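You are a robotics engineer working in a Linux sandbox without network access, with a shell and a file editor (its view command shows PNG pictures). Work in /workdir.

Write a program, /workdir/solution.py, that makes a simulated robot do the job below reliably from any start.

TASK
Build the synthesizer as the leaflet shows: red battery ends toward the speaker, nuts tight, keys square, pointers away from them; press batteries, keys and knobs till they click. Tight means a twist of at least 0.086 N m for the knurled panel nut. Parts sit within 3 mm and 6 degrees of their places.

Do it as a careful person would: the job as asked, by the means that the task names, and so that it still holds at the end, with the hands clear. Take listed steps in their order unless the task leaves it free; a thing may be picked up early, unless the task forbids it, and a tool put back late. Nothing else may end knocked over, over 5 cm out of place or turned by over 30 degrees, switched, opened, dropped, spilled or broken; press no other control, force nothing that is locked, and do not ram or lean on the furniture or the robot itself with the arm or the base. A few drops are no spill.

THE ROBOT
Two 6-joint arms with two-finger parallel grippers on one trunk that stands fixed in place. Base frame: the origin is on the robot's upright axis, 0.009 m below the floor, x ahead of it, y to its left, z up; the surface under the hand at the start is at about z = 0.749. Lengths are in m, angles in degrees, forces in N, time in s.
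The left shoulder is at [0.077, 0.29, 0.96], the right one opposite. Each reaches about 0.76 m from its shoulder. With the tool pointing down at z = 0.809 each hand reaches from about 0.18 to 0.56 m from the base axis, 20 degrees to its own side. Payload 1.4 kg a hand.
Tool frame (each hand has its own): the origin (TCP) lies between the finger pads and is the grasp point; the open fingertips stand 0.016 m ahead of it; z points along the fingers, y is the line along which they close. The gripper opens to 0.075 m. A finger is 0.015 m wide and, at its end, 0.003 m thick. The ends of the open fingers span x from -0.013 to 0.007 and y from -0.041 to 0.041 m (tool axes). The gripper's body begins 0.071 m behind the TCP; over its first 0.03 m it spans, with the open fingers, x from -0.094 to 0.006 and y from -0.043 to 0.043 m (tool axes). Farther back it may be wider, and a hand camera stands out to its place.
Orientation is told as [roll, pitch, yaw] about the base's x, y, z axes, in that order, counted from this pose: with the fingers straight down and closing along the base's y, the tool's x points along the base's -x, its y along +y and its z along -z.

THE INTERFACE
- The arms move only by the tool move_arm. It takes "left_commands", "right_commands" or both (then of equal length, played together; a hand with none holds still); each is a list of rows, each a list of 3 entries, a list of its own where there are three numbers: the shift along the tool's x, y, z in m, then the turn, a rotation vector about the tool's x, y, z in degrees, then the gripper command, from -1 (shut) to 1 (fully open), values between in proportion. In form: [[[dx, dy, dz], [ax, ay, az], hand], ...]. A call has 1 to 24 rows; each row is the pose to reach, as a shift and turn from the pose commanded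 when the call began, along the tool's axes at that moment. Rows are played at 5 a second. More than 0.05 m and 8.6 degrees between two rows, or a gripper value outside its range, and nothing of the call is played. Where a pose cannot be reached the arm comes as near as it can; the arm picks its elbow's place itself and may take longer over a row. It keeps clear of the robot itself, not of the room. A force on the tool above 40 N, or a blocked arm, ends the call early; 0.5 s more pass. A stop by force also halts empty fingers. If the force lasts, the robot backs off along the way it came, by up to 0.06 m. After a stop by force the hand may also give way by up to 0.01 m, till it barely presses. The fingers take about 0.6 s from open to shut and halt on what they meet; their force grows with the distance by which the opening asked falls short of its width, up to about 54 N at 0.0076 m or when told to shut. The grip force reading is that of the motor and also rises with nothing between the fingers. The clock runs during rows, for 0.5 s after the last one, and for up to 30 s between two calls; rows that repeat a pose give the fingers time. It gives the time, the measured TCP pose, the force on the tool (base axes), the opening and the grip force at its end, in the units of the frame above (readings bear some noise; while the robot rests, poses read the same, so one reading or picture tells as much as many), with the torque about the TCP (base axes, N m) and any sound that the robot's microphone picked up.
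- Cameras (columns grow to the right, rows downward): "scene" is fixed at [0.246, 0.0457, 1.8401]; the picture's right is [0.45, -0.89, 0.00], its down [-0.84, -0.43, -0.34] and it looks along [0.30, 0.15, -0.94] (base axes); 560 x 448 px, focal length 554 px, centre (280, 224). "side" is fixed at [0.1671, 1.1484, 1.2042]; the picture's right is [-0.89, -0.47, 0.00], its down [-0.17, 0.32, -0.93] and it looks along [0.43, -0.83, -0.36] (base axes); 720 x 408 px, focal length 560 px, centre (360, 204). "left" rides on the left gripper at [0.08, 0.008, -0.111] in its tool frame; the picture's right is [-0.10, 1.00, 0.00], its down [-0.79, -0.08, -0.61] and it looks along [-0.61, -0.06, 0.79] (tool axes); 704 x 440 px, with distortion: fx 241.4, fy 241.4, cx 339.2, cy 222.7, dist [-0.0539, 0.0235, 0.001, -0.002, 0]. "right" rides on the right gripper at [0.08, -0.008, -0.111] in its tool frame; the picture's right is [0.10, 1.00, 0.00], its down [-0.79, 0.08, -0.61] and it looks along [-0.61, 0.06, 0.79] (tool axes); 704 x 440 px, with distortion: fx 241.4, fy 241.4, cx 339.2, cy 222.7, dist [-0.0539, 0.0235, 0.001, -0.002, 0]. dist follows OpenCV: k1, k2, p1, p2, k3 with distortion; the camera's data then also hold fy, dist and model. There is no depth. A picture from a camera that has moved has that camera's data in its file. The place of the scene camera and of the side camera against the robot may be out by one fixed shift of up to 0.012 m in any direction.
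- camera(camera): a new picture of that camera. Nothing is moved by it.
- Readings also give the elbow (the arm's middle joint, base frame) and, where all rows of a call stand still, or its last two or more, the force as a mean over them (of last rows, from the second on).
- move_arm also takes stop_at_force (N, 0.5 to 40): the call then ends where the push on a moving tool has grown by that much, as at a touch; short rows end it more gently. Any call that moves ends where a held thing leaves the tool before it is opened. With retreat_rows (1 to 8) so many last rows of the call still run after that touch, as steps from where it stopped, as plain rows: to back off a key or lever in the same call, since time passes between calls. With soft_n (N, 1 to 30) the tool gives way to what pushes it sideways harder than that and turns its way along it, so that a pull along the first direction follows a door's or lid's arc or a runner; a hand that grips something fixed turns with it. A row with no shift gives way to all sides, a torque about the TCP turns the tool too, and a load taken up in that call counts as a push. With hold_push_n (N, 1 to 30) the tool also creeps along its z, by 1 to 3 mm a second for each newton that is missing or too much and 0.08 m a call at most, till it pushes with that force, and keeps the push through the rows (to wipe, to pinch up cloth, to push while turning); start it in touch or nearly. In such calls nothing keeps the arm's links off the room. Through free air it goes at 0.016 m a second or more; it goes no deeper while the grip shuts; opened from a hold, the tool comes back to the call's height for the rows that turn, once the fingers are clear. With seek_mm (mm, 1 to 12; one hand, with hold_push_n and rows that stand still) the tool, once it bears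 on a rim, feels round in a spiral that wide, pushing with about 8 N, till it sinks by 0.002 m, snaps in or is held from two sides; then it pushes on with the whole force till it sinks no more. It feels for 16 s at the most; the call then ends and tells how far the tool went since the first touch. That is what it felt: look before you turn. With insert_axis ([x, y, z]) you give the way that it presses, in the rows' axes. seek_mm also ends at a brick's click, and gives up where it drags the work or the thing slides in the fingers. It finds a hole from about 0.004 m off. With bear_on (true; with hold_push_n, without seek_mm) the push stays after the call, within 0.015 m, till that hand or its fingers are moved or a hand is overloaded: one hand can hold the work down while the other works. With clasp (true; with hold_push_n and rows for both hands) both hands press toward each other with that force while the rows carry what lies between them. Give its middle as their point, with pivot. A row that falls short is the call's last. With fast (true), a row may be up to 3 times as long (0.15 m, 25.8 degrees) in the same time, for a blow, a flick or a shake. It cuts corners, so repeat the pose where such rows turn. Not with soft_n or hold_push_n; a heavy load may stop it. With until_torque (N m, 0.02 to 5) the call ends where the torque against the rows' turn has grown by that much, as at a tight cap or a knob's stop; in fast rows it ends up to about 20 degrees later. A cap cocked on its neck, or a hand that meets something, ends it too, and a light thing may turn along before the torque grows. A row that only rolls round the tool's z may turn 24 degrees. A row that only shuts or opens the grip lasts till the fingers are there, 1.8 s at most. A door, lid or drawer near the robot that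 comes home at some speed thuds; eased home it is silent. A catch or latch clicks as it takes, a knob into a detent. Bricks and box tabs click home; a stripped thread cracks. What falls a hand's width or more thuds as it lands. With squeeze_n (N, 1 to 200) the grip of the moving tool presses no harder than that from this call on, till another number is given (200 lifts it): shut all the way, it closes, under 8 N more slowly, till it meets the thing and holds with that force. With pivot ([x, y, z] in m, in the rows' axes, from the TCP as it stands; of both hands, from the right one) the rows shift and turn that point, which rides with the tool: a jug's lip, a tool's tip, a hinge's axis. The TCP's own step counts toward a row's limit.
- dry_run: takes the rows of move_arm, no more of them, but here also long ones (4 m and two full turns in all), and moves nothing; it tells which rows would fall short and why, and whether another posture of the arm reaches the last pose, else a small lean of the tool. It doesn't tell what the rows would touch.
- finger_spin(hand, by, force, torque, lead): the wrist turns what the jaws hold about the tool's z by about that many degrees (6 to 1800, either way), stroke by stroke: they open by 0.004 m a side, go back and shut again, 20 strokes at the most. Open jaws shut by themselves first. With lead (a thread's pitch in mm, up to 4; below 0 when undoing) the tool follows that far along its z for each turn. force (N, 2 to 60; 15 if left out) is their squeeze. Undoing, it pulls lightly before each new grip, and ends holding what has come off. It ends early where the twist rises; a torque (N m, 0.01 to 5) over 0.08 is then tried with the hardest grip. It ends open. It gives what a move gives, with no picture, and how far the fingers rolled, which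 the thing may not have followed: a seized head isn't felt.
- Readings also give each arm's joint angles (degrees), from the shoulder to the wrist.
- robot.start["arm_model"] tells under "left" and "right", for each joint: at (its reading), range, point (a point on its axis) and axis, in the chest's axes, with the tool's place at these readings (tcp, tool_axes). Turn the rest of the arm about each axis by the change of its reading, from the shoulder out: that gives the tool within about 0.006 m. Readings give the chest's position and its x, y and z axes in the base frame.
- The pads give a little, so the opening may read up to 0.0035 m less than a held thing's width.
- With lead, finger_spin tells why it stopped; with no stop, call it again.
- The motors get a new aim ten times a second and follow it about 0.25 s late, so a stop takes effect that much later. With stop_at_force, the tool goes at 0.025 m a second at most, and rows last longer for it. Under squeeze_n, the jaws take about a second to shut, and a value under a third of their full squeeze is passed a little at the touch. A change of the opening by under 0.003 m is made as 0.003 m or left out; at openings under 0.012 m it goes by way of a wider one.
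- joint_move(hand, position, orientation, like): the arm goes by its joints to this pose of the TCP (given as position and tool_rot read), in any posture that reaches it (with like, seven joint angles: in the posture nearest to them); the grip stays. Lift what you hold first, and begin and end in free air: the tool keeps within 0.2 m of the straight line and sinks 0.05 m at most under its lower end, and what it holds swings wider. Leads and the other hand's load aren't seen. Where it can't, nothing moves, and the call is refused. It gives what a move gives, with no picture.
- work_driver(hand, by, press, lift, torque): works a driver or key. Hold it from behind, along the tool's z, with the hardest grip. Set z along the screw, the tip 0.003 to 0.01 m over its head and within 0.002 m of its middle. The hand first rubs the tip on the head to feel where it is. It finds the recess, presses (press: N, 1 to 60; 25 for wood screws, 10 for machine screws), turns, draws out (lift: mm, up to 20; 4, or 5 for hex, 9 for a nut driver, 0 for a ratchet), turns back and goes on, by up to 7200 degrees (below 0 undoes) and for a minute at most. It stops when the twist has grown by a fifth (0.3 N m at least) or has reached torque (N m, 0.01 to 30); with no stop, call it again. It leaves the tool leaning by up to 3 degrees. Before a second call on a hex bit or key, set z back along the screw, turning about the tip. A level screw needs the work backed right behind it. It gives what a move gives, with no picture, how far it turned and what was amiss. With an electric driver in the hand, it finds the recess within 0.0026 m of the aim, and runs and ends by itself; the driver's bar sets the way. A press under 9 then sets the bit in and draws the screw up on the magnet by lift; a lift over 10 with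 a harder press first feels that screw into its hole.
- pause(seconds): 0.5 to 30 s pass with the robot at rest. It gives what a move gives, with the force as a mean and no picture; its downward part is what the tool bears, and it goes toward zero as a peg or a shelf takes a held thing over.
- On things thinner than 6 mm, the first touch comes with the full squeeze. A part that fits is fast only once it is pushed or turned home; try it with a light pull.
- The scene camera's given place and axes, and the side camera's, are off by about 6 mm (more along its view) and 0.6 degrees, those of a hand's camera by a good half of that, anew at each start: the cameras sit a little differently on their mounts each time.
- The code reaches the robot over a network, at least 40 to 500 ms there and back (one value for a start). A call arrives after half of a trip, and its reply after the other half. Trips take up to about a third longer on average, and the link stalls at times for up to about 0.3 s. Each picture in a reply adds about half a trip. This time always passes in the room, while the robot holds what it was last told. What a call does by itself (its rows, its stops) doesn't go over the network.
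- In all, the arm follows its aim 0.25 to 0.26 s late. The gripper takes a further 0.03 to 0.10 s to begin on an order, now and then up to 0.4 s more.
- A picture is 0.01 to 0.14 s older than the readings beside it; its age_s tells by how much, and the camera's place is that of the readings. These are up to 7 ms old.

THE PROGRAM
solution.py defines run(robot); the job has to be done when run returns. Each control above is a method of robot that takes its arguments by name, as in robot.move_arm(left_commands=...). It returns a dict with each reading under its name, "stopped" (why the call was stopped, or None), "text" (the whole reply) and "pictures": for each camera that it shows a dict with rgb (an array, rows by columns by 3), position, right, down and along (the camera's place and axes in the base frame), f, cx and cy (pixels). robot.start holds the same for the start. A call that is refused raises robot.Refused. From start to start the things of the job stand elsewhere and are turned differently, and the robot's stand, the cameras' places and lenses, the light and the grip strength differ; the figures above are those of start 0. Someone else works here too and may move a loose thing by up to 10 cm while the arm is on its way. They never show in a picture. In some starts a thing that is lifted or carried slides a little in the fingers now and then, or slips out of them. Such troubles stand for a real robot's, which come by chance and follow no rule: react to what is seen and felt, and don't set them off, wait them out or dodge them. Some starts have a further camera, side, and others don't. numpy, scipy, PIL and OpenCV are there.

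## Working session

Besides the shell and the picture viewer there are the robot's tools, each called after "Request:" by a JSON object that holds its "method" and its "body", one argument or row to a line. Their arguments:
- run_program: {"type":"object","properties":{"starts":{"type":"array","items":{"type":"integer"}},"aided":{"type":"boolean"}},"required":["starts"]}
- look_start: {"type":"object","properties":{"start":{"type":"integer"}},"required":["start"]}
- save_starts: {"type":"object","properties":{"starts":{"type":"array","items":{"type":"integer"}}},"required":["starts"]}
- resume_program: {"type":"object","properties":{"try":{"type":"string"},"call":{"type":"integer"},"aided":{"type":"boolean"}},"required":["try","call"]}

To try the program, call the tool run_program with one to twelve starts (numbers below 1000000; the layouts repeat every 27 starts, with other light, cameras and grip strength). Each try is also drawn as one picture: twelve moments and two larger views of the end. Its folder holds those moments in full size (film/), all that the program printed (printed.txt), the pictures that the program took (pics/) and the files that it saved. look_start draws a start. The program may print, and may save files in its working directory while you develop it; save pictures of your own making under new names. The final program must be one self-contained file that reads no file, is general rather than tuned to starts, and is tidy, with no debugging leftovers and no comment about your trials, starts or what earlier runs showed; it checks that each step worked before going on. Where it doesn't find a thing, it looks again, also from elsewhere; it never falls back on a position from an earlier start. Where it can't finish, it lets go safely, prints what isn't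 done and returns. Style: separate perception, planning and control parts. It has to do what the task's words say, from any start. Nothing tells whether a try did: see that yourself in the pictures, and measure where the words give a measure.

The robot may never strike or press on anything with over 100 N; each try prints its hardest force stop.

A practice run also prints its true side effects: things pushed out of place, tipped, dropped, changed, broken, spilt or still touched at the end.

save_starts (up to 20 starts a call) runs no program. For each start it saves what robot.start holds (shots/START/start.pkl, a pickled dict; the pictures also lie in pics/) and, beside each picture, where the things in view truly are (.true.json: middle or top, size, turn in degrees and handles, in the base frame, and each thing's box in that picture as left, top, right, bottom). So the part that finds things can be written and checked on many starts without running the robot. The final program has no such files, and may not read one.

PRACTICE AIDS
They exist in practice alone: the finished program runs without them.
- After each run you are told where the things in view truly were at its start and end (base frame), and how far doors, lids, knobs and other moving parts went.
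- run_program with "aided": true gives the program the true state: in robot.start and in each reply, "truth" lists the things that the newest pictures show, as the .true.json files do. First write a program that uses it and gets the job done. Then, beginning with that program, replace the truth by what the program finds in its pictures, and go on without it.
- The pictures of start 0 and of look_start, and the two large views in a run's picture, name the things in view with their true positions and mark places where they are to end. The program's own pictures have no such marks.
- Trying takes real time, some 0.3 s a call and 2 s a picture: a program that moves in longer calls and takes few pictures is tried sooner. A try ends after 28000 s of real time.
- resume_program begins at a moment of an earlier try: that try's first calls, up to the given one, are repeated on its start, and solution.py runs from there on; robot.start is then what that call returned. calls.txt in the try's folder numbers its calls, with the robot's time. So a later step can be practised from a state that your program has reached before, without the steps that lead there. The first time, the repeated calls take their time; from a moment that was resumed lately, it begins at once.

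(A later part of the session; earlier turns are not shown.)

View /workdir/v/m.png

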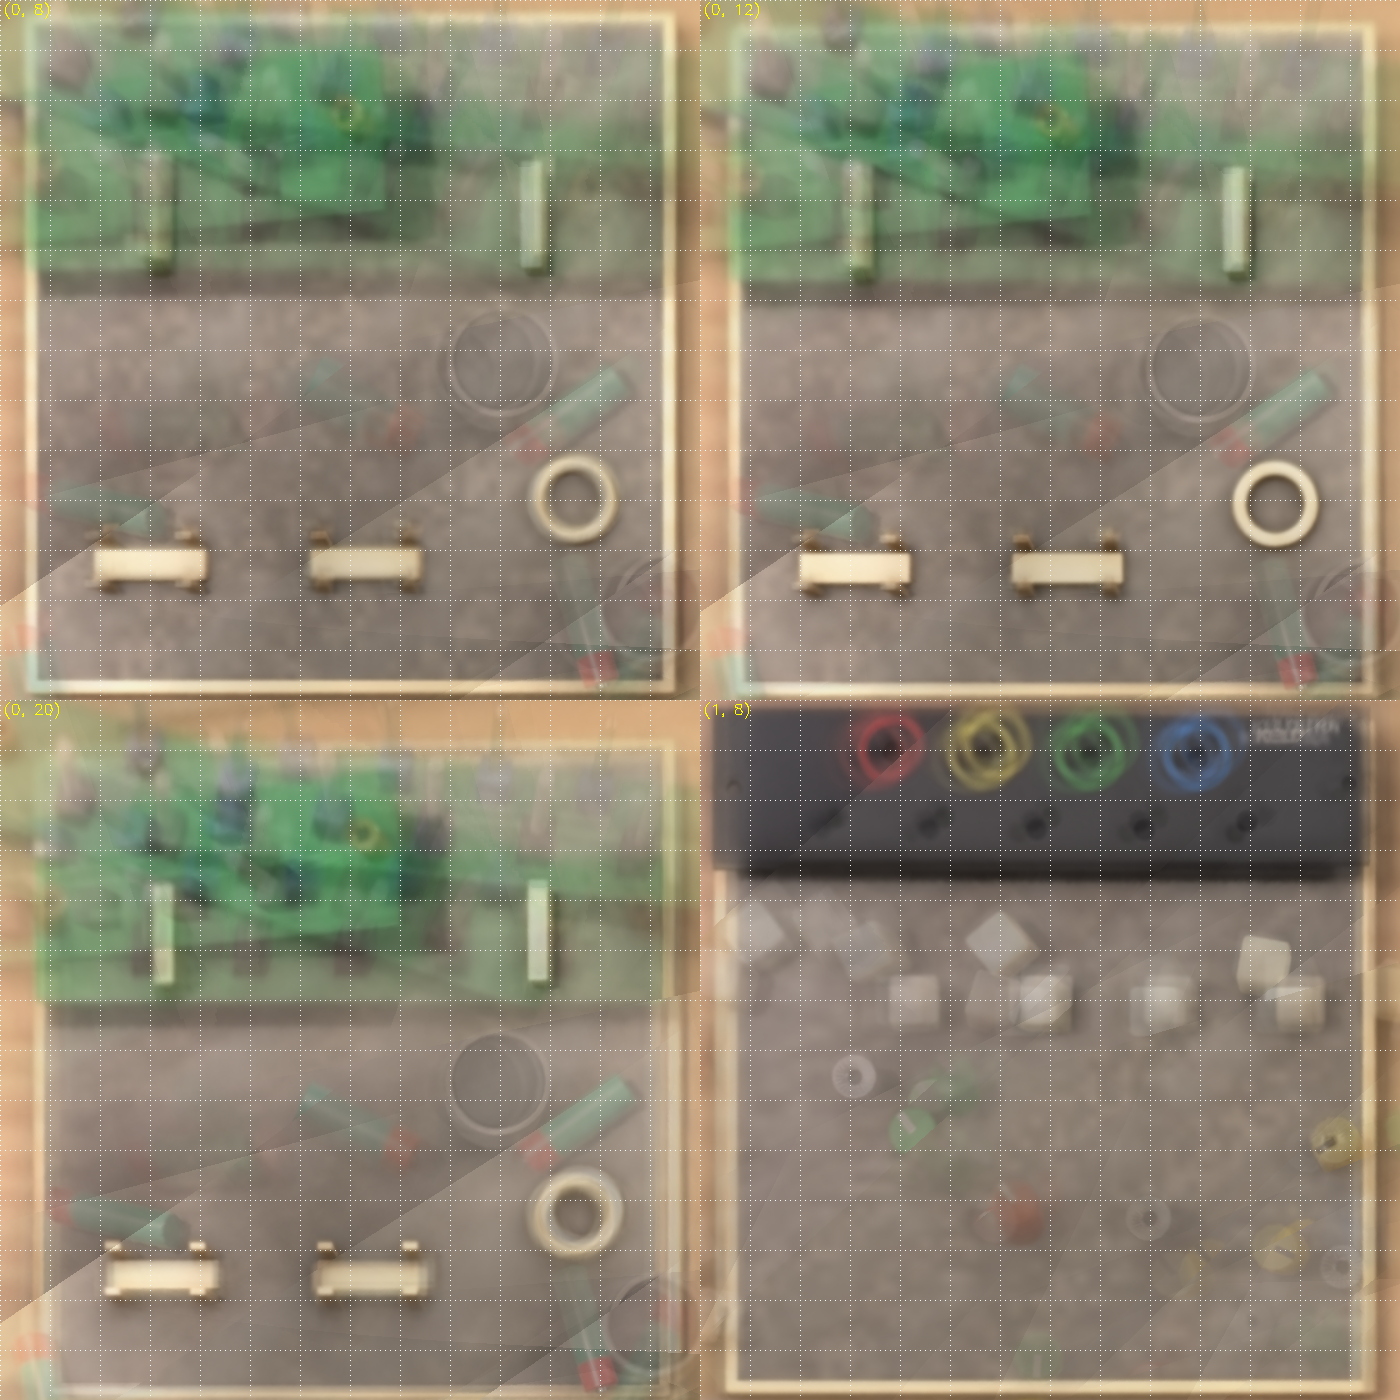

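```bash
cd /workdir && ls && wc -l parts/*.py tools/*.py && cat parts/a_geometry.py
```

```text
parts
pics
runs
shots
solution.py
src
start0
tools
v
  158 parts/a_geometry.py
  164 parts/b_shapes.py
  337 parts/c_track.py
   73 parts/d_scene.py
   68 parts/e_find.py
    7 tools/an1.py
   36 tools/bp0.py
   28 tools/cal0.py
    4 tools/crop.py
   14 tools/fi0.py
   50 tools/fi1.py
   30 tools/ident.py
   20 tools/ident2.py
   29 tools/kin0.py
   16 tools/lib.py
   12 tools/mont.py
   32 tools/pl0.py
   17 tools/surv.py
    8 tools/truth.py
 1103 total
"""Builds the synthesizer kit with two arms, guided by the hand cameras.

Parts of this file: geometry, shapes, perception, planning, control, the job.
Lengths are in mm and angles in degrees; poses are 4x4 matrices, and a twist
is a small change of pose (three mm, three radians).
"""
import functools
import itertools
from collections import namedtuple

import cv2
import numpy as np
from numpy.linalg import inv, norm
from scipy.spatial import ConvexHull
from scipy.spatial.transform import Rotation

# =============================================================================
# Geometry
# =============================================================================

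X, Y, Z = range(3)
UP = np.array([0.0, 0.0, 1.0])
FINGERS_DOWN = np.diag([-1.0, 1.0, -1.0, 1.0])


def pose(rotation, position=(0, 0, 0)):
    result = np.eye(4)
    result[:3, :3], result[:3, 3] = rotation, position
    return result


def shift(x=0.0, y=0.0, z=0.0):
    """A translation; arrays give a stack of them."""
    offset = np.stack(np.broadcast_arrays(x, y, z), -1)
    result = np.tile(np.eye(4), offset.shape[:-1] + (1, 1))
    result[..., :3, 3] = offset
    return result


def turn(axis, degrees):
    """A rotation about X, Y or Z; an array of angles gives a stack of them."""
    angle = np.radians(degrees)
    i, j = (axis + 1) % 3, (axis + 2) % 3
    result = np.tile(np.eye(4), np.shape(angle) + (1, 1))
    result[..., i, i] = result[..., j, j] = np.cos(angle)
    result[..., j, i], result[..., i, j] = np.sin(angle), -np.sin(angle)
    return result


def combine(*stacks):
    """All products of one pose from each stack."""
    result = np.eye(4)[None]
    for stack in stacks:
        result = (result[:, None] @ np.reshape(stack, (1, -1, 4, 4))).reshape(-1, 4, 4)
    return result


def carry(frame, points):
    """Points given in a frame (or in each of a stack), in that frame's parent."""
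    return np.atleast_2d(points) @ np.swapaxes(frame[..., :3, :3], -1, -2) + frame[..., None, :3, 3]


def unit(vectors):
    return vectors / np.maximum(norm(vectors, axis=-1, keepdims=True), 1e-12)


def moved(frame, twist):
    return frame @ pose(Rotation.from_rotvec(twist[3:]).as_matrix(), twist[:3])


def twist_between(first, second):
    change = inv(first) @ second
    return np.r_[change[:3, 3], Rotation.from_matrix(change[:3, :3]).as_rotvec()]


def adjoint(frame):
    """The matrix that takes a twist from a frame into its parent."""
    rotation, (x, y, z) = frame[:3, :3], frame[:3, 3]
    result = np.zeros((6, 6))
    result[:3, :3] = result[3:, 3:] = rotation
    result[:3, 3:] = np.array([[0, -z, y], [z, 0, -x], [-y, x, 0]]) @ rotation
    return result


def doubt(mm, degrees, frame=np.eye(4)):
    """Covariance of a frame's own twist, from deviations along its parent's axes."""
    axes = adjoint(pose(frame[:3, :3].T))
    return axes @ np.diag(np.r_[np.ones(3) * mm, np.radians(np.ones(3) * degrees)] ** 2) @ axes.T


def heading(vector):
    return np.degrees(np.arctan2(vector[..., Y], vector[..., X]))


def lean(frame):
    """Angle between a frame's z and its parent's."""
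    return np.degrees(np.arccos(np.clip(frame[..., Z, Z], -1, 1)))


def wrapped(degrees, period=360):
    return (degrees + period / 2) % period - period / 2


def aligned(frame, own, wanted):
    """The frame turned in place, the shortest way, so that direction own becomes wanted."""
    rotation = Rotation.align_vectors([wanted], [own])[0].as_matrix()
    return pose(rotation @ frame[:3, :3], frame[:3, 3])


def levelled(frame):
    return aligned(frame, frame[:3, Z], UP)


SHOULDERS = {"left": np.array([60.0, 300.0, 960.0]), "right": np.array([60.0, -300.0, 960.0])}
JOINT_AXES = (Z, Y, Y, Y, X, Z)
LINKS = np.array([[0, 0, 0], [20, 0, 0], [0, 0, 264], [-60, 0, 245], [0, 0, 74], [0, 0, 0], [44, 0, 166.3]])
LINK_MASSES = np.array([0, 1.5, 1.0, 0.45, 0.4, 0.7])
LINK_CENTRES = np.array([[0, 0, 0], [0, 0, 130], [-50, 0, 120], [0, 0, 60], [0, 0, 20], [0, 0, 70]])


def joint_frames(side, joints):
    """The frames of the six joints and, last, of the tool."""
    frame, frames = shift(*SHOULDERS[side]), []
    for link, axis, angle in zip(shift(*LINKS.T), JOINT_AXES + (Z,), [*joints, 0]):
        frame = frame @ link @ turn(axis, angle)
        frames.append(frame)
    return np.array(frames)


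def joint_twists(frames):
    """Columns: the twist in the base frame for one radian of each joint."""
    axes = frames[range(6), :3, JOINT_AXES]
    return np.c_[np.cross(frames[:6, :3, 3], axes), axes].T


def gravity_torques(frames):
    """What the arm's own weight does to each joint, in N m."""
    weights = -9.81 * LINK_MASSES[:, None] * UP
    wrenches = np.c_[weights, np.cross(carry(frames[:6], LINK_CENTRES[:, None])[:, 0], weights)]
    return (joint_twists(frames).T * np.cumsum(wrenches[::-1], 0)[::-1]).sum(1) / 1000


def solve_joints(side, tool):
    """Joint angles for a tool pose or a stack of them; NaN where out of reach."""
    wrist = carry(tool, -LINKS[6])[..., 0, :] - SHOULDERS[side]
    swing = heading(wrist)
    local = turn(Z, -swing) @ tool
    pitch = np.arctan2(local[..., X, Z], local[..., Z, Z]) % (2 * np.pi)
    out = norm(wrist[..., :2], axis=-1) - LINKS[1, X] - LINKS[4, Z] * np.sin(pitch)
    up = wrist[..., Z] - LINKS[4, Z] * np.cos(pitch)
    upper, fore = norm(LINKS[2]), norm(LINKS[3])
    cosine = (out ** 2 + up ** 2 - upper ** 2 - fore ** 2) / (2 * upper * fore)
    bend = np.arccos(np.where(abs(cosine) <= 1, cosine, np.nan))
    shoulder = np.arctan2(out, up) - np.arctan2(fore * np.sin(bend), upper + fore * cosine)
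    elbow = bend + np.arctan2(-LINKS[3, X], LINKS[3, Z])
    sideways = -np.arcsin(np.clip(local[..., Y, Z], -1, 1))
    roll = np.arctan2(local[..., Y, X], local[..., Y, Y])
    return np.degrees(np.stack([np.radians(swing), shoulder, elbow, pitch - shoulder - elbow, sideways, roll], -1))
```

```bash
cd /workdir && cat parts/b_shapes.py
```

```text
# =============================================================================
# Shapes: the kit, the trays and the gripper as sets of convex solids
# =============================================================================

COLOURS = {
    "wood": (120, 78, 60), "black": (45, 45, 48), "white": (235, 235, 230), "red": (200, 40, 40),
    "yellow": (215, 190, 45), "green": (35, 135, 65), "blue": (35, 80, 190), "teal": (40, 160, 125),
    "slate": (60, 60, 66), "pale": (190, 190, 185), "pine": (225, 200, 160), "felt": (120, 115, 112),
    "rubber": (20, 20, 20), None: (np.nan,) * 3}


class Solid:
    """The convex hull of points. Its silhouette shows in pictures, with creases also its sharp edges."""

    def __init__(self, points, colour=None, creases=False, weight=1.0):
        self.points = np.array(points, float)
        self.colour = colour
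        hull = ConvexHull(self.points)
        planes = hull.equations
        self.planes = planes[np.unique(planes.round(3) + 0.0, axis=0, return_index=True)[1]]
        pairs = np.c_[np.repeat(np.arange(len(planes)), 3), hull.neighbors.ravel()]
        corners = np.stack([np.roll(hull.simplices, k, 1) for k in (-1, -2)], -1).reshape(-1, 2)
        cosine = planes[pairs, :3].prod(1).sum(1)
        keep = (pairs[:, 0] < pairs[:, 1]) & (cosine < 0.9999) & (weight > 0)
        if np.ptp(self.points[:, Z]) < 0.4:
            keep &= (planes[pairs, Z] > 0.99).any(1)
            creases = True
        self.edges, self.sides = self.points[corners[keep]], planes[pairs[keep]]
        self.sharp = (cosine[keep] < 0.6) & creases
        self.weights = np.full(keep.sum(), weight)

    def hit(self, eye, rays):
        """How many ray lengths from the eye each ray enters; inf where it misses."""
        slope = rays @ self.planes[:, :3].T + 1e-12
        reach = -(self.planes[:, :3] @ eye + self.planes[:, 3]) / slope
        enter = np.where(slope < 0, reach, -np.inf).max(1)
        leave = np.where(slope > 0, reach, np.inf).min(1)
        return np.where((enter > 0) & (enter < leave), enter, np.inf)


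class Shape:
    def __init__(self, solids):
        self.solids = solids
        self.points, self.edges, self.sides, self.sharp, self.weights = (
            np.concatenate([getattr(solid, field) for solid in solids])
            for field in ("points", "edges", "sides", "sharp", "weights"))
        self.centres = np.array([solid.points.mean(0) for solid in solids])
        self.radii = np.array([norm(s.points - c, axis=1).max() for s, c in zip(solids, self.centres)])
        self.radius = norm(self.points, axis=1).max()

    def cast(self, eye, rays, depth, colour):
        """Enters into depth and colour where this shape is the nearest that the rays meet."""
        towards = self.centres - eye
        near = (towards @ unit(rays).T) ** 2 > ((towards ** 2).sum(1) - self.radii ** 2)[:, None]
        for index in np.flatnonzero(near.any(1)):
            which = np.flatnonzero(near[index])
            reach = self.solids[index].hit(eye, rays[which])
            nearer = reach < depth[which]
            depth[which[nearer]] = reach[nearer]
            colour[which[nearer]] = COLOURS[self.solids[index].colour]


def block(x, y, length, width, bottom, top, colour=None, bevel=0.0, **style):
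    half = np.array([length, width, top - bottom]) / 2
    corners = np.array(list(itertools.product((-1, 1), repeat=3)))
    points = np.vstack([corners * (half - bevel * (1 - axis)) for axis in np.eye(3)])
    return Solid(points + [x, y, (top + bottom) / 2], colour, **style)


def lathe(x, y, profile, colour=None, facets=20, **style):
    """An upright round solid from (radius, height) pairs."""
    circle = turn(Z, np.arange(facets) * 360 / facets)[:, :3, X] * 1.008
    return Solid(np.vstack([circle * radius + [x, y, z] for radius, z in profile]), colour, **style)


def drum(x, y, radius, bottom, top, colour=None, **style):
    return lathe(x, y, [(radius, bottom), (radius, top)], colour, **style)


STUDS = (-118, 118)
HOLDERS = (-70, -8)
SPEAKER_RING = 68
KEY_PLACES = [(x, -14) for x in (-80, -40, 0, 40, 80)]
KNOB_PLACES = {"red": (-60, 13), "yellow": (-20, 13), "green": (20, 13), "blue": (60, 13)}
TRAY_SIZE, TRAY_HEIGHT = (274, 260), 8


def plinth_shape():
    solids = [block(0, 0, 259.7, 79.2, 0, 20, "wood", bevel=2.1, weight=0.5),
              drum(SPEAKER_RING, 0, 15.1, 20, 25.4, "black"), drum(SPEAKER_RING, 0, 12.2, 25.4, 25.45, weight=0.3)]
    for x in STUDS:
        solids += [drum(x, 0, 5.5, 20, 41, facets=6), lathe(x, 0, [(2.15, 41), (2.15, 65.5), (1.3, 66.5)])]
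    for x in HOLDERS:
        solids += [block(x, -25, 55.6, 14.5, 20, 20.1, "white"), block(x - 19.2, -25, 9.4, 2.4, 20, 20.2, "black"),
                   block(x + 19.2, -25, 9.4, 2.4, 20, 20.2, "red"), block(x + 19.2, -25, 2.4, 9.4, 20, 20.2, "red"),
                   block(x, 0, 55.6, 16.8, 20, 22.8, "black")]
        solids += [block(x + along, y, 5.8, 2.7, 20, 31, "black") for along in (-17, 17) for y in (-9.1, 9.1)]
        solids += [block(x + along, 0, 2.5, 9.3, 20, 34.3) for along in (-27.6, 27.6)]
    return Shape(solids)


def board_shape():
    solids = [block(0, 0, 251.2, 57.4, 0, 1.7, "green", weight=0.6)]
    for x in STUDS:
        solids += [drum(x, 0, 5.7, 1.7, 9, creases=True), drum(x, 0, 2.8, 9, 9.05)]
    for x, y in KEY_PLACES:
        solids += [block(x, y, 13.4, 13.4, 1.7, 8.7, "black"), lathe(x, y, [(3, 8.7), (3, 21.8), (1.5, 23.3)], "pale")]
    for x, y in KNOB_PLACES.values():
        solids += [block(x, y, 12.4, 12.4, 1.7, 8.8, "blue"), lathe(x, y, [(2.85, 8.8), (2.85, 22.8), (1.5, 24.2)])]
    return Shape(solids)


def panel_shape():
    solids = [block(0, 0, 251.8, 57.4, 0, 2.9, "slate", weight=0.6)]
    solids += [drum(x, 0, 2.75, 2.9, 2.95) for x in STUDS] + [drum(x, y, 3.85, 2.9, 2.95) for x, y in KEY_PLACES]
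    for colour, (x, y) in KNOB_PLACES.items():
        solids += [drum(x, y, 12.8, 2.9, 2.93, colour), drum(x, y, 9.55, 2.9, 2.96, "slate"), drum(x, y, 3.85, 2.9, 3)]
    return Shape(solids)


def battery_shape():
    return Shape([drum(0, 0, 7, -25, 11, "teal"), lathe(0, 0, [(7, 11), (7, 23), (6, 24)], "red")])


def speaker_shape():
    return Shape([drum(0, 0, 11, -10, 0), drum(0, 0, 20, 0, 10), drum(0, 0, 17, 10, 10.05, "black")])


def nut_shape():
    return Shape([drum(0, 0, 5, -6.5, -2.5), drum(0, 0, 8.3, -2.5, 6.5, creases=True), drum(0, 0, 2.6, 6.5, 6.55)])


def key_shape():
    lower, upper = block(0, 0, 18, 18, -6.5, -4.5, bevel=0.6), block(0, 0, 16, 16, 4.5, 6.5, bevel=0.6)
    return Shape([Solid(np.vstack([lower.points, upper.points]), "white")])


def knob_shape(colour):
    return Shape([drum(0, 0, 8.9, -8, 8, colour), drum(0, 0, 3.2, -8.05, -8, weight=0),
                  block(0, 4.7, 2.7, 7.4, 8, 8.1, "black" if colour == "yellow" else "white", weight=2)])


def tray_shape():
    length, width = TRAY_SIZE
    return Shape([block(0, 0, length, width, 0, TRAY_HEIGHT, creases=True, weight=0.3),
                  block(0, 0, length - 10, width - 10, TRAY_HEIGHT, TRAY_HEIGHT + 0.05, "felt", weight=0.3)])


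# A finger from tip to root: z, front x, back x, inner y and outer y from the pad's plane.
FINGER = np.array([[14, 5.6, -5, 0, 2.7], [-12, 5.3, -27.8, 0.5, 7.5],
                   [-51.4, 5.9, -65, 3.9, 23.1], [-66, 5.7, -65, 2.8, 23.6]])
FINGERTIP = 16.0


@functools.cache
def finger_shape(opening):
    def section(index, sign):
        z, front, back, inner, outer = FINGER[index]
        return [(x, sign * (opening / 2 + y), z)
                for x, y in ((front, inner), (back, inner), (front, outer), (back, 0.7 * outer))]
    solids = [Solid(section(k, sign) + section(k + 1, sign), "rubber", weight=k < 2)
              for sign in (-1, 1) for k in range(3)]
    return Shape(solids + [block(-44, 0, 100, 100, -95, -64, "rubber", weight=0),
                           drum(-44, 0, 35, -260, -95, "rubber", facets=8, weight=0)])
```

```bash
cd /workdir && cat parts/c_track.py
```

```text
# =============================================================================
# Perception 1: fitting a shape's edges to a picture
# =============================================================================

class Picture:
    """A camera's picture and its lens. Points are given in the camera's frame."""

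    def __init__(self, data):
        self.rgb = data["rgb"]
        self.size = np.array(self.rgb.shape[1::-1])
        self.focal, self.centre = data["f"], np.array([data["cx"], data["cy"]])
        self.distortion = np.array(data.get("dist", np.zeros(5)), float)
        axes = Rotation.from_matrix(np.transpose([data["right"], data["down"], data["along"]]))
        self.reported = pose(axes.as_matrix(), np.multiply(data["position"], 1000))
        self.covered = np.zeros(self.rgb.shape[:2], np.uint8)
        self.smooth = cv2.GaussianBlur(self.rgb.astype(np.float32), (0, 0), 0.7)
        self.blurs = {}

    def project(self, points):
        x, y = np.moveaxis(points[..., :2] / np.maximum(points[..., 2:], 1), -1, 0)
        k1, k2, p1, p2, k3 = self.distortion
        r = np.minimum(x * x + y * y, 6)
        gain = 1 + r * (k1 + r * (k2 + r * k3)) + np.clip(2 * (p1 * y + p2 * x), -0.1, 0.1)
        return np.stack([x * gain + p2 * r, y * gain + p1 * r], -1) * self.focal + self.centre

    def rays(self, pixels):
        flat = (np.reshape(pixels, (-1, 1, 2)) - self.centre) / self.focal
        return np.c_[cv2.undistortPoints(flat, np.eye(3), self.distortion)[:, 0], np.ones(len(flat))]

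    def sample(self, pixels, image=None):
        """Colours at a two-dimensional array of pixel positions."""
        return cv2.remap(self.smooth if image is None else image, pixels.astype(np.float32), None,
                         cv2.INTER_LINEAR, borderMode=cv2.BORDER_REPLICATE)

    def log_blur(self, pixels):
        if pixels not in self.blurs:
            self.blurs[pixels] = cv2.GaussianBlur(cv2.log(self.smooth + 25), (0, 0), pixels)
        return self.blurs[pixels]

    def shows(self, points):
        pixels = self.project(points)
        inside = (points[..., Z] > 20) & (pixels > 3).all(-1) & (pixels < self.size - 4).all(-1)
        column, row = pixels[inside].astype(int).T
        inside[inside] = self.covered[row, column] == 0
        return inside

    def cover(self, shape, view):
        """Marks where the camera's own gripper hides the view."""
        for solid in shape.solids:
            points = carry(view, solid.points)
            if points[:, Z].min() > 5:
                between = (points[:, None] + points[None]).reshape(-1, 3) / 2
                cv2.fillConvexPoly(self.covered, cv2.convexHull(self.project(between).round().astype(np.int32)), 1)
        self.covered[int(0.7 * self.size[1]):] = 1
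        self.covered = cv2.dilate(self.covered, np.ones((5, 5), np.uint8))


def trace(placed, rays):
    """Depth and colour that rays from the camera meet among (shape, view) pairs."""
    depth, colour = np.full(len(rays), np.inf), np.full((len(rays), 3), np.nan)
    directions = unit(rays)
    for shape, view in placed:
        middle = view[:3, 3]
        if (directions @ middle).max() ** 2 > middle @ middle - shape.radius ** 2:
            shape.cast(-middle @ view[:3, :3], rays @ view[:3, :3], depth, colour)
    return depth, colour


class Outline:
    """Points on those edges of a shape that a picture should show, view being its pose in the camera."""
    FEWEST = 8

    def __init__(self, picture, shape, view, others, spacing):
        self.picture = picture
        first, second = (shape.sides @ inv(view)[:, 3] > 0).T
        shown = (first != second) | (first & second & shape.sharp)
        edges = shape.edges[shown]
        ends = np.clip(picture.project(carry(view, edges)), -300, 1000)
        counts = norm(ends[:, 0] - ends[:, 1], axis=1) * shape.weights[shown] / spacing
        run = np.r_[0, np.cumsum(counts)]
        marks = np.arange(0.5, run[-1])
        index = np.searchsorted(run, marks) - 1
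        along = edges[index, 1] - edges[index, 0]
        self.points = edges[index, 0] + along * ((marks - run[index]) / counts[index])[:, None]
        self.along, self.contrast = unit(along), np.zeros_like(along)
        self.keep(picture.shows(carry(view, self.points)))
        if len(self.points):
            self.drop_hidden(view, [(shape, view)] + others)
        self.share = len(self.points) / max(len(marks), 1)
        self.usable = len(self.points) >= self.FEWEST

    def keep(self, which):
        self.points, self.along, self.contrast = self.points[which], self.along[which], self.contrast[which]

    def drop_hidden(self, view, placed):
        """Also notes which way the colour should change across each edge, where that is known."""
        pixels, normals = self.in_picture(view)
        beside = self.picture.rays([pixels - 0.8 * normals, pixels + 0.8 * normals])
        depth, colour = trace(placed, np.vstack([carry(view, self.points), beside]))
        _, before, after = np.split(colour, 3)
        dark_before, dark_after = (side[:, 0] == COLOURS["rubber"][0] for side in (before, after))
        change = np.nan_to_num(after - before) + 200.0 * (dark_before * 1 - dark_after)[:, None]
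        self.contrast = unit(change) * (norm(change, axis=1, keepdims=True) > 50)
        self.keep((depth[:len(pixels)] > 0.997) & ~(dark_before & dark_after))

    def in_picture(self, view):
        pixels, ahead = self.picture.project(carry(view, [self.points, self.points + 0.1 * self.along]))
        return pixels, unit(ahead - pixels)[:, ::-1] * [1, -1]

    def motion(self, view, directions):
        """How far each point moves along a direction in the picture, for each part of a twist."""
        points = carry(view, self.points)
        pull = np.c_[directions, -(directions * points[:, :2]).sum(1) / points[:, Z]]
        pull = pull * self.picture.focal / points[:, 2:] @ view[:3, :3]
        return np.c_[pull, np.cross(self.points, pull)]

    def match(self, view, span):
        """The likeliest edge within span pixels of each point: its place, normal and strength."""
        pixels, normals = self.in_picture(view)
        steps = np.arange(-span - 1.5, span + 1.6, 0.5)
        line = pixels[:, None] + normals[:, None] * steps[:, None]
        profile = sum(self.picture.sample(line + normals[:, None, ::-1] * [k, -k]) for k in (-1, 0, 1)) / 3
        change = profile[:, 2:] - profile[:, :-2]
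        slope = norm(change, axis=2)
        middle, steps = slope[:, 1:-1], steps[2:-2]
        peak = (middle >= slope[:, 2:]) & (middle > slope[:, :-2]) & (middle > 4)
        peak &= (change[:, 1:-1] * self.contrast[:, None]).sum(2) >= 0.3 * middle * self.contrast.any(1)[:, None]
        relative = (middle / (profile[:, 2:-2].mean(2) + 25)) ** 2
        strength = peak * relative / (relative + 0.01)
        best = (strength * np.exp(-0.85 * (steps / span) ** 2)).argmax(1)
        rows = np.arange(len(best))
        low, top, high = (slope[rows, best + k] for k in range(3))
        offset = steps[best] + 0.25 * np.clip((low - high) / np.minimum(low - 2 * top + high, -1e-6), -1, 1)
        return pixels + normals * offset[:, None], normals, strength[rows, best]


Fit = namedtuple("Fit", "score view share information pull")


def refine(picture, shape, others, expected, spread, view):
    """Moves a view till the shape's edges lie on the picture's, held to the expected view by its spread."""
    spacing = np.clip(shape.radius * picture.focal / norm(view[:3, 3]) / 12, 1.2, 3)
    stiffness = inv(spread + doubt(0.3, 0.1))
    for spans in ((3.5, 2.5), (2, 2)):
        outline = Outline(picture, shape, view, others, spacing)
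        if not outline.usable:
            return Fit(0, view, 0, None, None)
        trust = 12 / (1 + len(outline.points) / 40)
        for span in spans:
            found, normals, strength = outline.match(view, span)
            motion = outline.motion(view, normals)
            for _ in range(3):
                miss = ((found - picture.project(carry(view, outline.points))) * normals).sum(1)
                weighted = motion.T * trust * strength / (1 + (miss / (0.4 * span)) ** 2) ** 2
                information, pull = weighted @ motion, weighted @ miss
                step = np.linalg.solve(information + stiffness, pull - stiffness @ twist_between(expected, view))
                view = moved(view, step)
    score = (strength * np.exp(-0.8 * miss ** 2)).mean()
    return Fit(score, view, outline.share, information, pull - information @ step)


def likely_views(picture, shape, others, expected, spread):
    """A coarse-to-fine random search for the few views, within the spread, that lie best on edges."""
    outline = Outline(picture, shape, expected, others, 2)
    if not outline.usable:
        return [expected]
    random = np.random.default_rng(len(outline.points))
    outline.keep(random.permutation(len(outline.points))[:160])
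    pixels, normals = (a.astype(np.float32) for a in outline.in_picture(expected))
    root = np.linalg.cholesky(spread + doubt(0.1, 0.01))
    motion = np.stack([outline.motion(expected, normals * 0 + axis) for axis in np.eye(2)], 1).reshape(-1, 6) @ root
    metric = motion.T @ motion / len(pixels)
    reach = np.sqrt(np.trace(metric))
    if reach < 1.5:
        return [expected]
    guesses = np.vstack([np.zeros(6), 1.3 * random.normal(size=(int(min(100 * reach, 1500)), 6))])
    known, contrast = outline.contrast.any(1), outline.contrast.astype(np.float32)
    for blur in np.repeat([b for b in (3.5, 2.4, 1.6) if b < reach / 4] + [1.0], 2):
        image = picture.log_blur(blur)
        places = pixels + (guesses @ motion.T).astype(np.float32).reshape(len(guesses), -1, 2)
        across = normals * np.float32(blur)
        change = picture.sample(places + across, image) - picture.sample(places - across, image)
        slope = np.where(known, np.einsum("ijk,jk->ij", change, contrast).clip(0),
                         np.sqrt(np.einsum("ijk,ijk->ij", change, change)))
        merit = (slope / (slope + 0.25)).mean(1) - 0.001 * (guesses ** 2).sum(1)
        best = guesses[np.argsort(-merit)[:int(np.clip(2 * reach, 8, 30))]]
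        jitter = np.linalg.cholesky(inv(2 * np.eye(6) + 0.75 * metric / blur ** 2))
        guesses = np.vstack([best, np.repeat(best, 20, 0) + random.normal(size=(20 * len(best), 6)) @ jitter.T])
    distinct = []
    for guess in best:
        if all((guess - other) @ metric @ (guess - other) > 6 for other in distinct):
            distinct.append(guess)
    return [moved(expected, root @ guess) for guess in distinct[:3]]


def locate(picture, shape, others, expected, spread):
    fits = [refine(picture, shape, others, expected, spread, view)
            for view in likely_views(picture, shape, others, expected, spread)]
    return max(fits, key=lambda fit: fit.score)


# =============================================================================
# Perception 2: one Kalman filter over the arms' errors and all poses
# =============================================================================

class Belief:
    """The joint covariance of members that each own some slots and can be corrected."""

    def __init__(self):
        self.covariance = np.zeros((0, 0))
        self.members = []

    def enrol(self, member, covariance):
        size = len(self.covariance)
        self.covariance = np.pad(self.covariance, (0, len(covariance)))
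        self.covariance[size:, size:] = covariance
        self.members.append(member)
        return slice(size, size + len(covariance))

    def fade(self, slots, memory, noise):
        """Keeps that share of the errors in these slots and adds fresh ones."""
        self.covariance[slots] *= np.reshape(memory, (-1, 1))
        self.covariance[:, slots] *= memory
        self.covariance[slots, slots] += noise

    def expect(self, camera, body):
        """A body's view in a camera, how it depends on the slots, and its spread."""
        place = body.pose
        sensitivity = adjoint(inv(place)) @ (body.sensitivity() - camera.sensitivity())
        return inv(camera.pose) @ place, sensitivity, sensitivity @ self.covariance @ sensitivity.T

    def surprise(self, camera, body, fit):
        """By how many standard deviations a fit differs from what was expected."""
        view, _, spread = self.expect(camera, body)
        push = np.linalg.solve(np.eye(6) + fit.information @ spread,
                               fit.information @ twist_between(view, fit.view) + fit.pull)
        return np.sqrt(push @ spread @ push)

    def fuse(self, camera, body, fit):
        total = np.zeros(len(self.covariance))
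        for _ in range(3):
            view, sensitivity, spread = self.expect(camera, body)
            gain = self.covariance @ sensitivity.T @ inv(np.eye(6) + fit.information @ spread)
            step = gain @ (fit.information @ (sensitivity @ total - twist_between(fit.view, view)) + fit.pull) - total
            for member in self.members:
                member.correct(step[member.slots])
            total += step
            if abs(step).max() < 1:
                break
        shrunk = self.covariance - gain @ fit.information @ (sensitivity @ self.covariance)
        self.covariance = (shrunk + shrunk.T) / 2


class Body:
    """A thing with a pose in its parent, which is an arm, another body or None."""

    def __init__(self, belief, name, shape=None):
        self.belief, self.name, self.shape = belief, name, shape
        self.kind = name.split()[-1]
        self.parent, self.local = None, np.eye(4)
        self.slots = belief.enrol(self, np.zeros((6, 6)))

    def put(self, parent, local, spread):
        self.parent, self.local = parent, local
        self.belief.fade(self.slots, 0, spread)
        return self

    def loosen(self, spread):
        self.belief.fade(self.slots, 1, spread)

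    def correct(self, step):
        if step.any():
            self.local = moved(self.local, step)

    @property
    def pose(self):
        return self.local if self.parent is None else self.parent.pose @ self.local

    def sensitivity(self):
        result = np.zeros((6, len(self.belief.covariance))) if self.parent is None else self.parent.sensitivity()
        result[:, self.slots] = adjoint(self.pose)
        return result


class ArmModel:
    """Where a tool truly is: the arm sits askew, and its joints are off their readings."""
    MOUNT_PITCH = -0.9
    OFFSET_DOUBT = (0.3, 0.4, 0.5, 2.2, 2, 2.5)
    SAG = np.array([0, 0.06, 0.05, 0.2, 0, 0])
    PLAY = np.array([0, 0, 0, 0.11, 0.17, 0])
    WANDER = np.array([0.13, 0.04, 0.04, 0.07, 0.1, 0.06])

    def __init__(self, belief, side):
        self.belief, self.side = belief, side
        self.mount = Body(belief, "mount").put(None, shift(*SHOULDERS[side]) @ turn(Y, self.MOUNT_PITCH),
                                               doubt((7, 4, 4), (0.3, 0.5, 0.4)))
        self.errors = np.zeros((2, 6))
        self.slots = belief.enrol(self, np.diag(np.r_[self.OFFSET_DOUBT, self.WANDER] ** 2))
        self.reading, self.opening = np.zeros(6), 0.0
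        self.sag = self.frames = None
        self.read(self.reading, self.opening)

    def read(self, joints, opening):
        """New readings. The more the joints have moved, the less is known of their wander."""
        travel = abs(joints - self.reading)
        memory = np.exp(-travel - travel.max() / 10)
        self.belief.fade(slice(self.slots.stop - 6, self.slots.stop), memory,
                         np.diag((1 - memory ** 2) * self.WANDER ** 2))
        self.errors[1] *= memory
        self.reading, self.opening, self.sag = joints, opening, self.sag_at(joints)
        self.correct(np.zeros(12))

    def sag_at(self, joints):
        torques = gravity_torques(joint_frames(self.side, joints))
        return self.SAG * torques + self.PLAY * np.tanh(torques / 0.05)

    def correct(self, step):
        self.errors += step.reshape(2, 6)
        self.frames = joint_frames(self.side, self.reading + self.errors.sum(0) + self.sag)

    @property
    def askew(self):
        return self.mount.pose @ shift(*-SHOULDERS[self.side])

    @property
    def pose(self):
        return self.askew @ self.frames[-1]

    def sensitivity(self):
        result = self.mount.sensitivity()
        result[:, self.slots] = np.tile(np.radians(joint_twists(self.askew @ self.frames)), 2)
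        return result

    def reading_for(self, tool):
        """The joint readings at which the tool truly has this pose; roughly, for a stack of poses."""
        joints = solve_joints(self.side, inv(self.askew) @ tool) - self.errors.sum(0)
        return joints - (self.sag_at(joints) if joints.ndim == 1 else self.sag)
```

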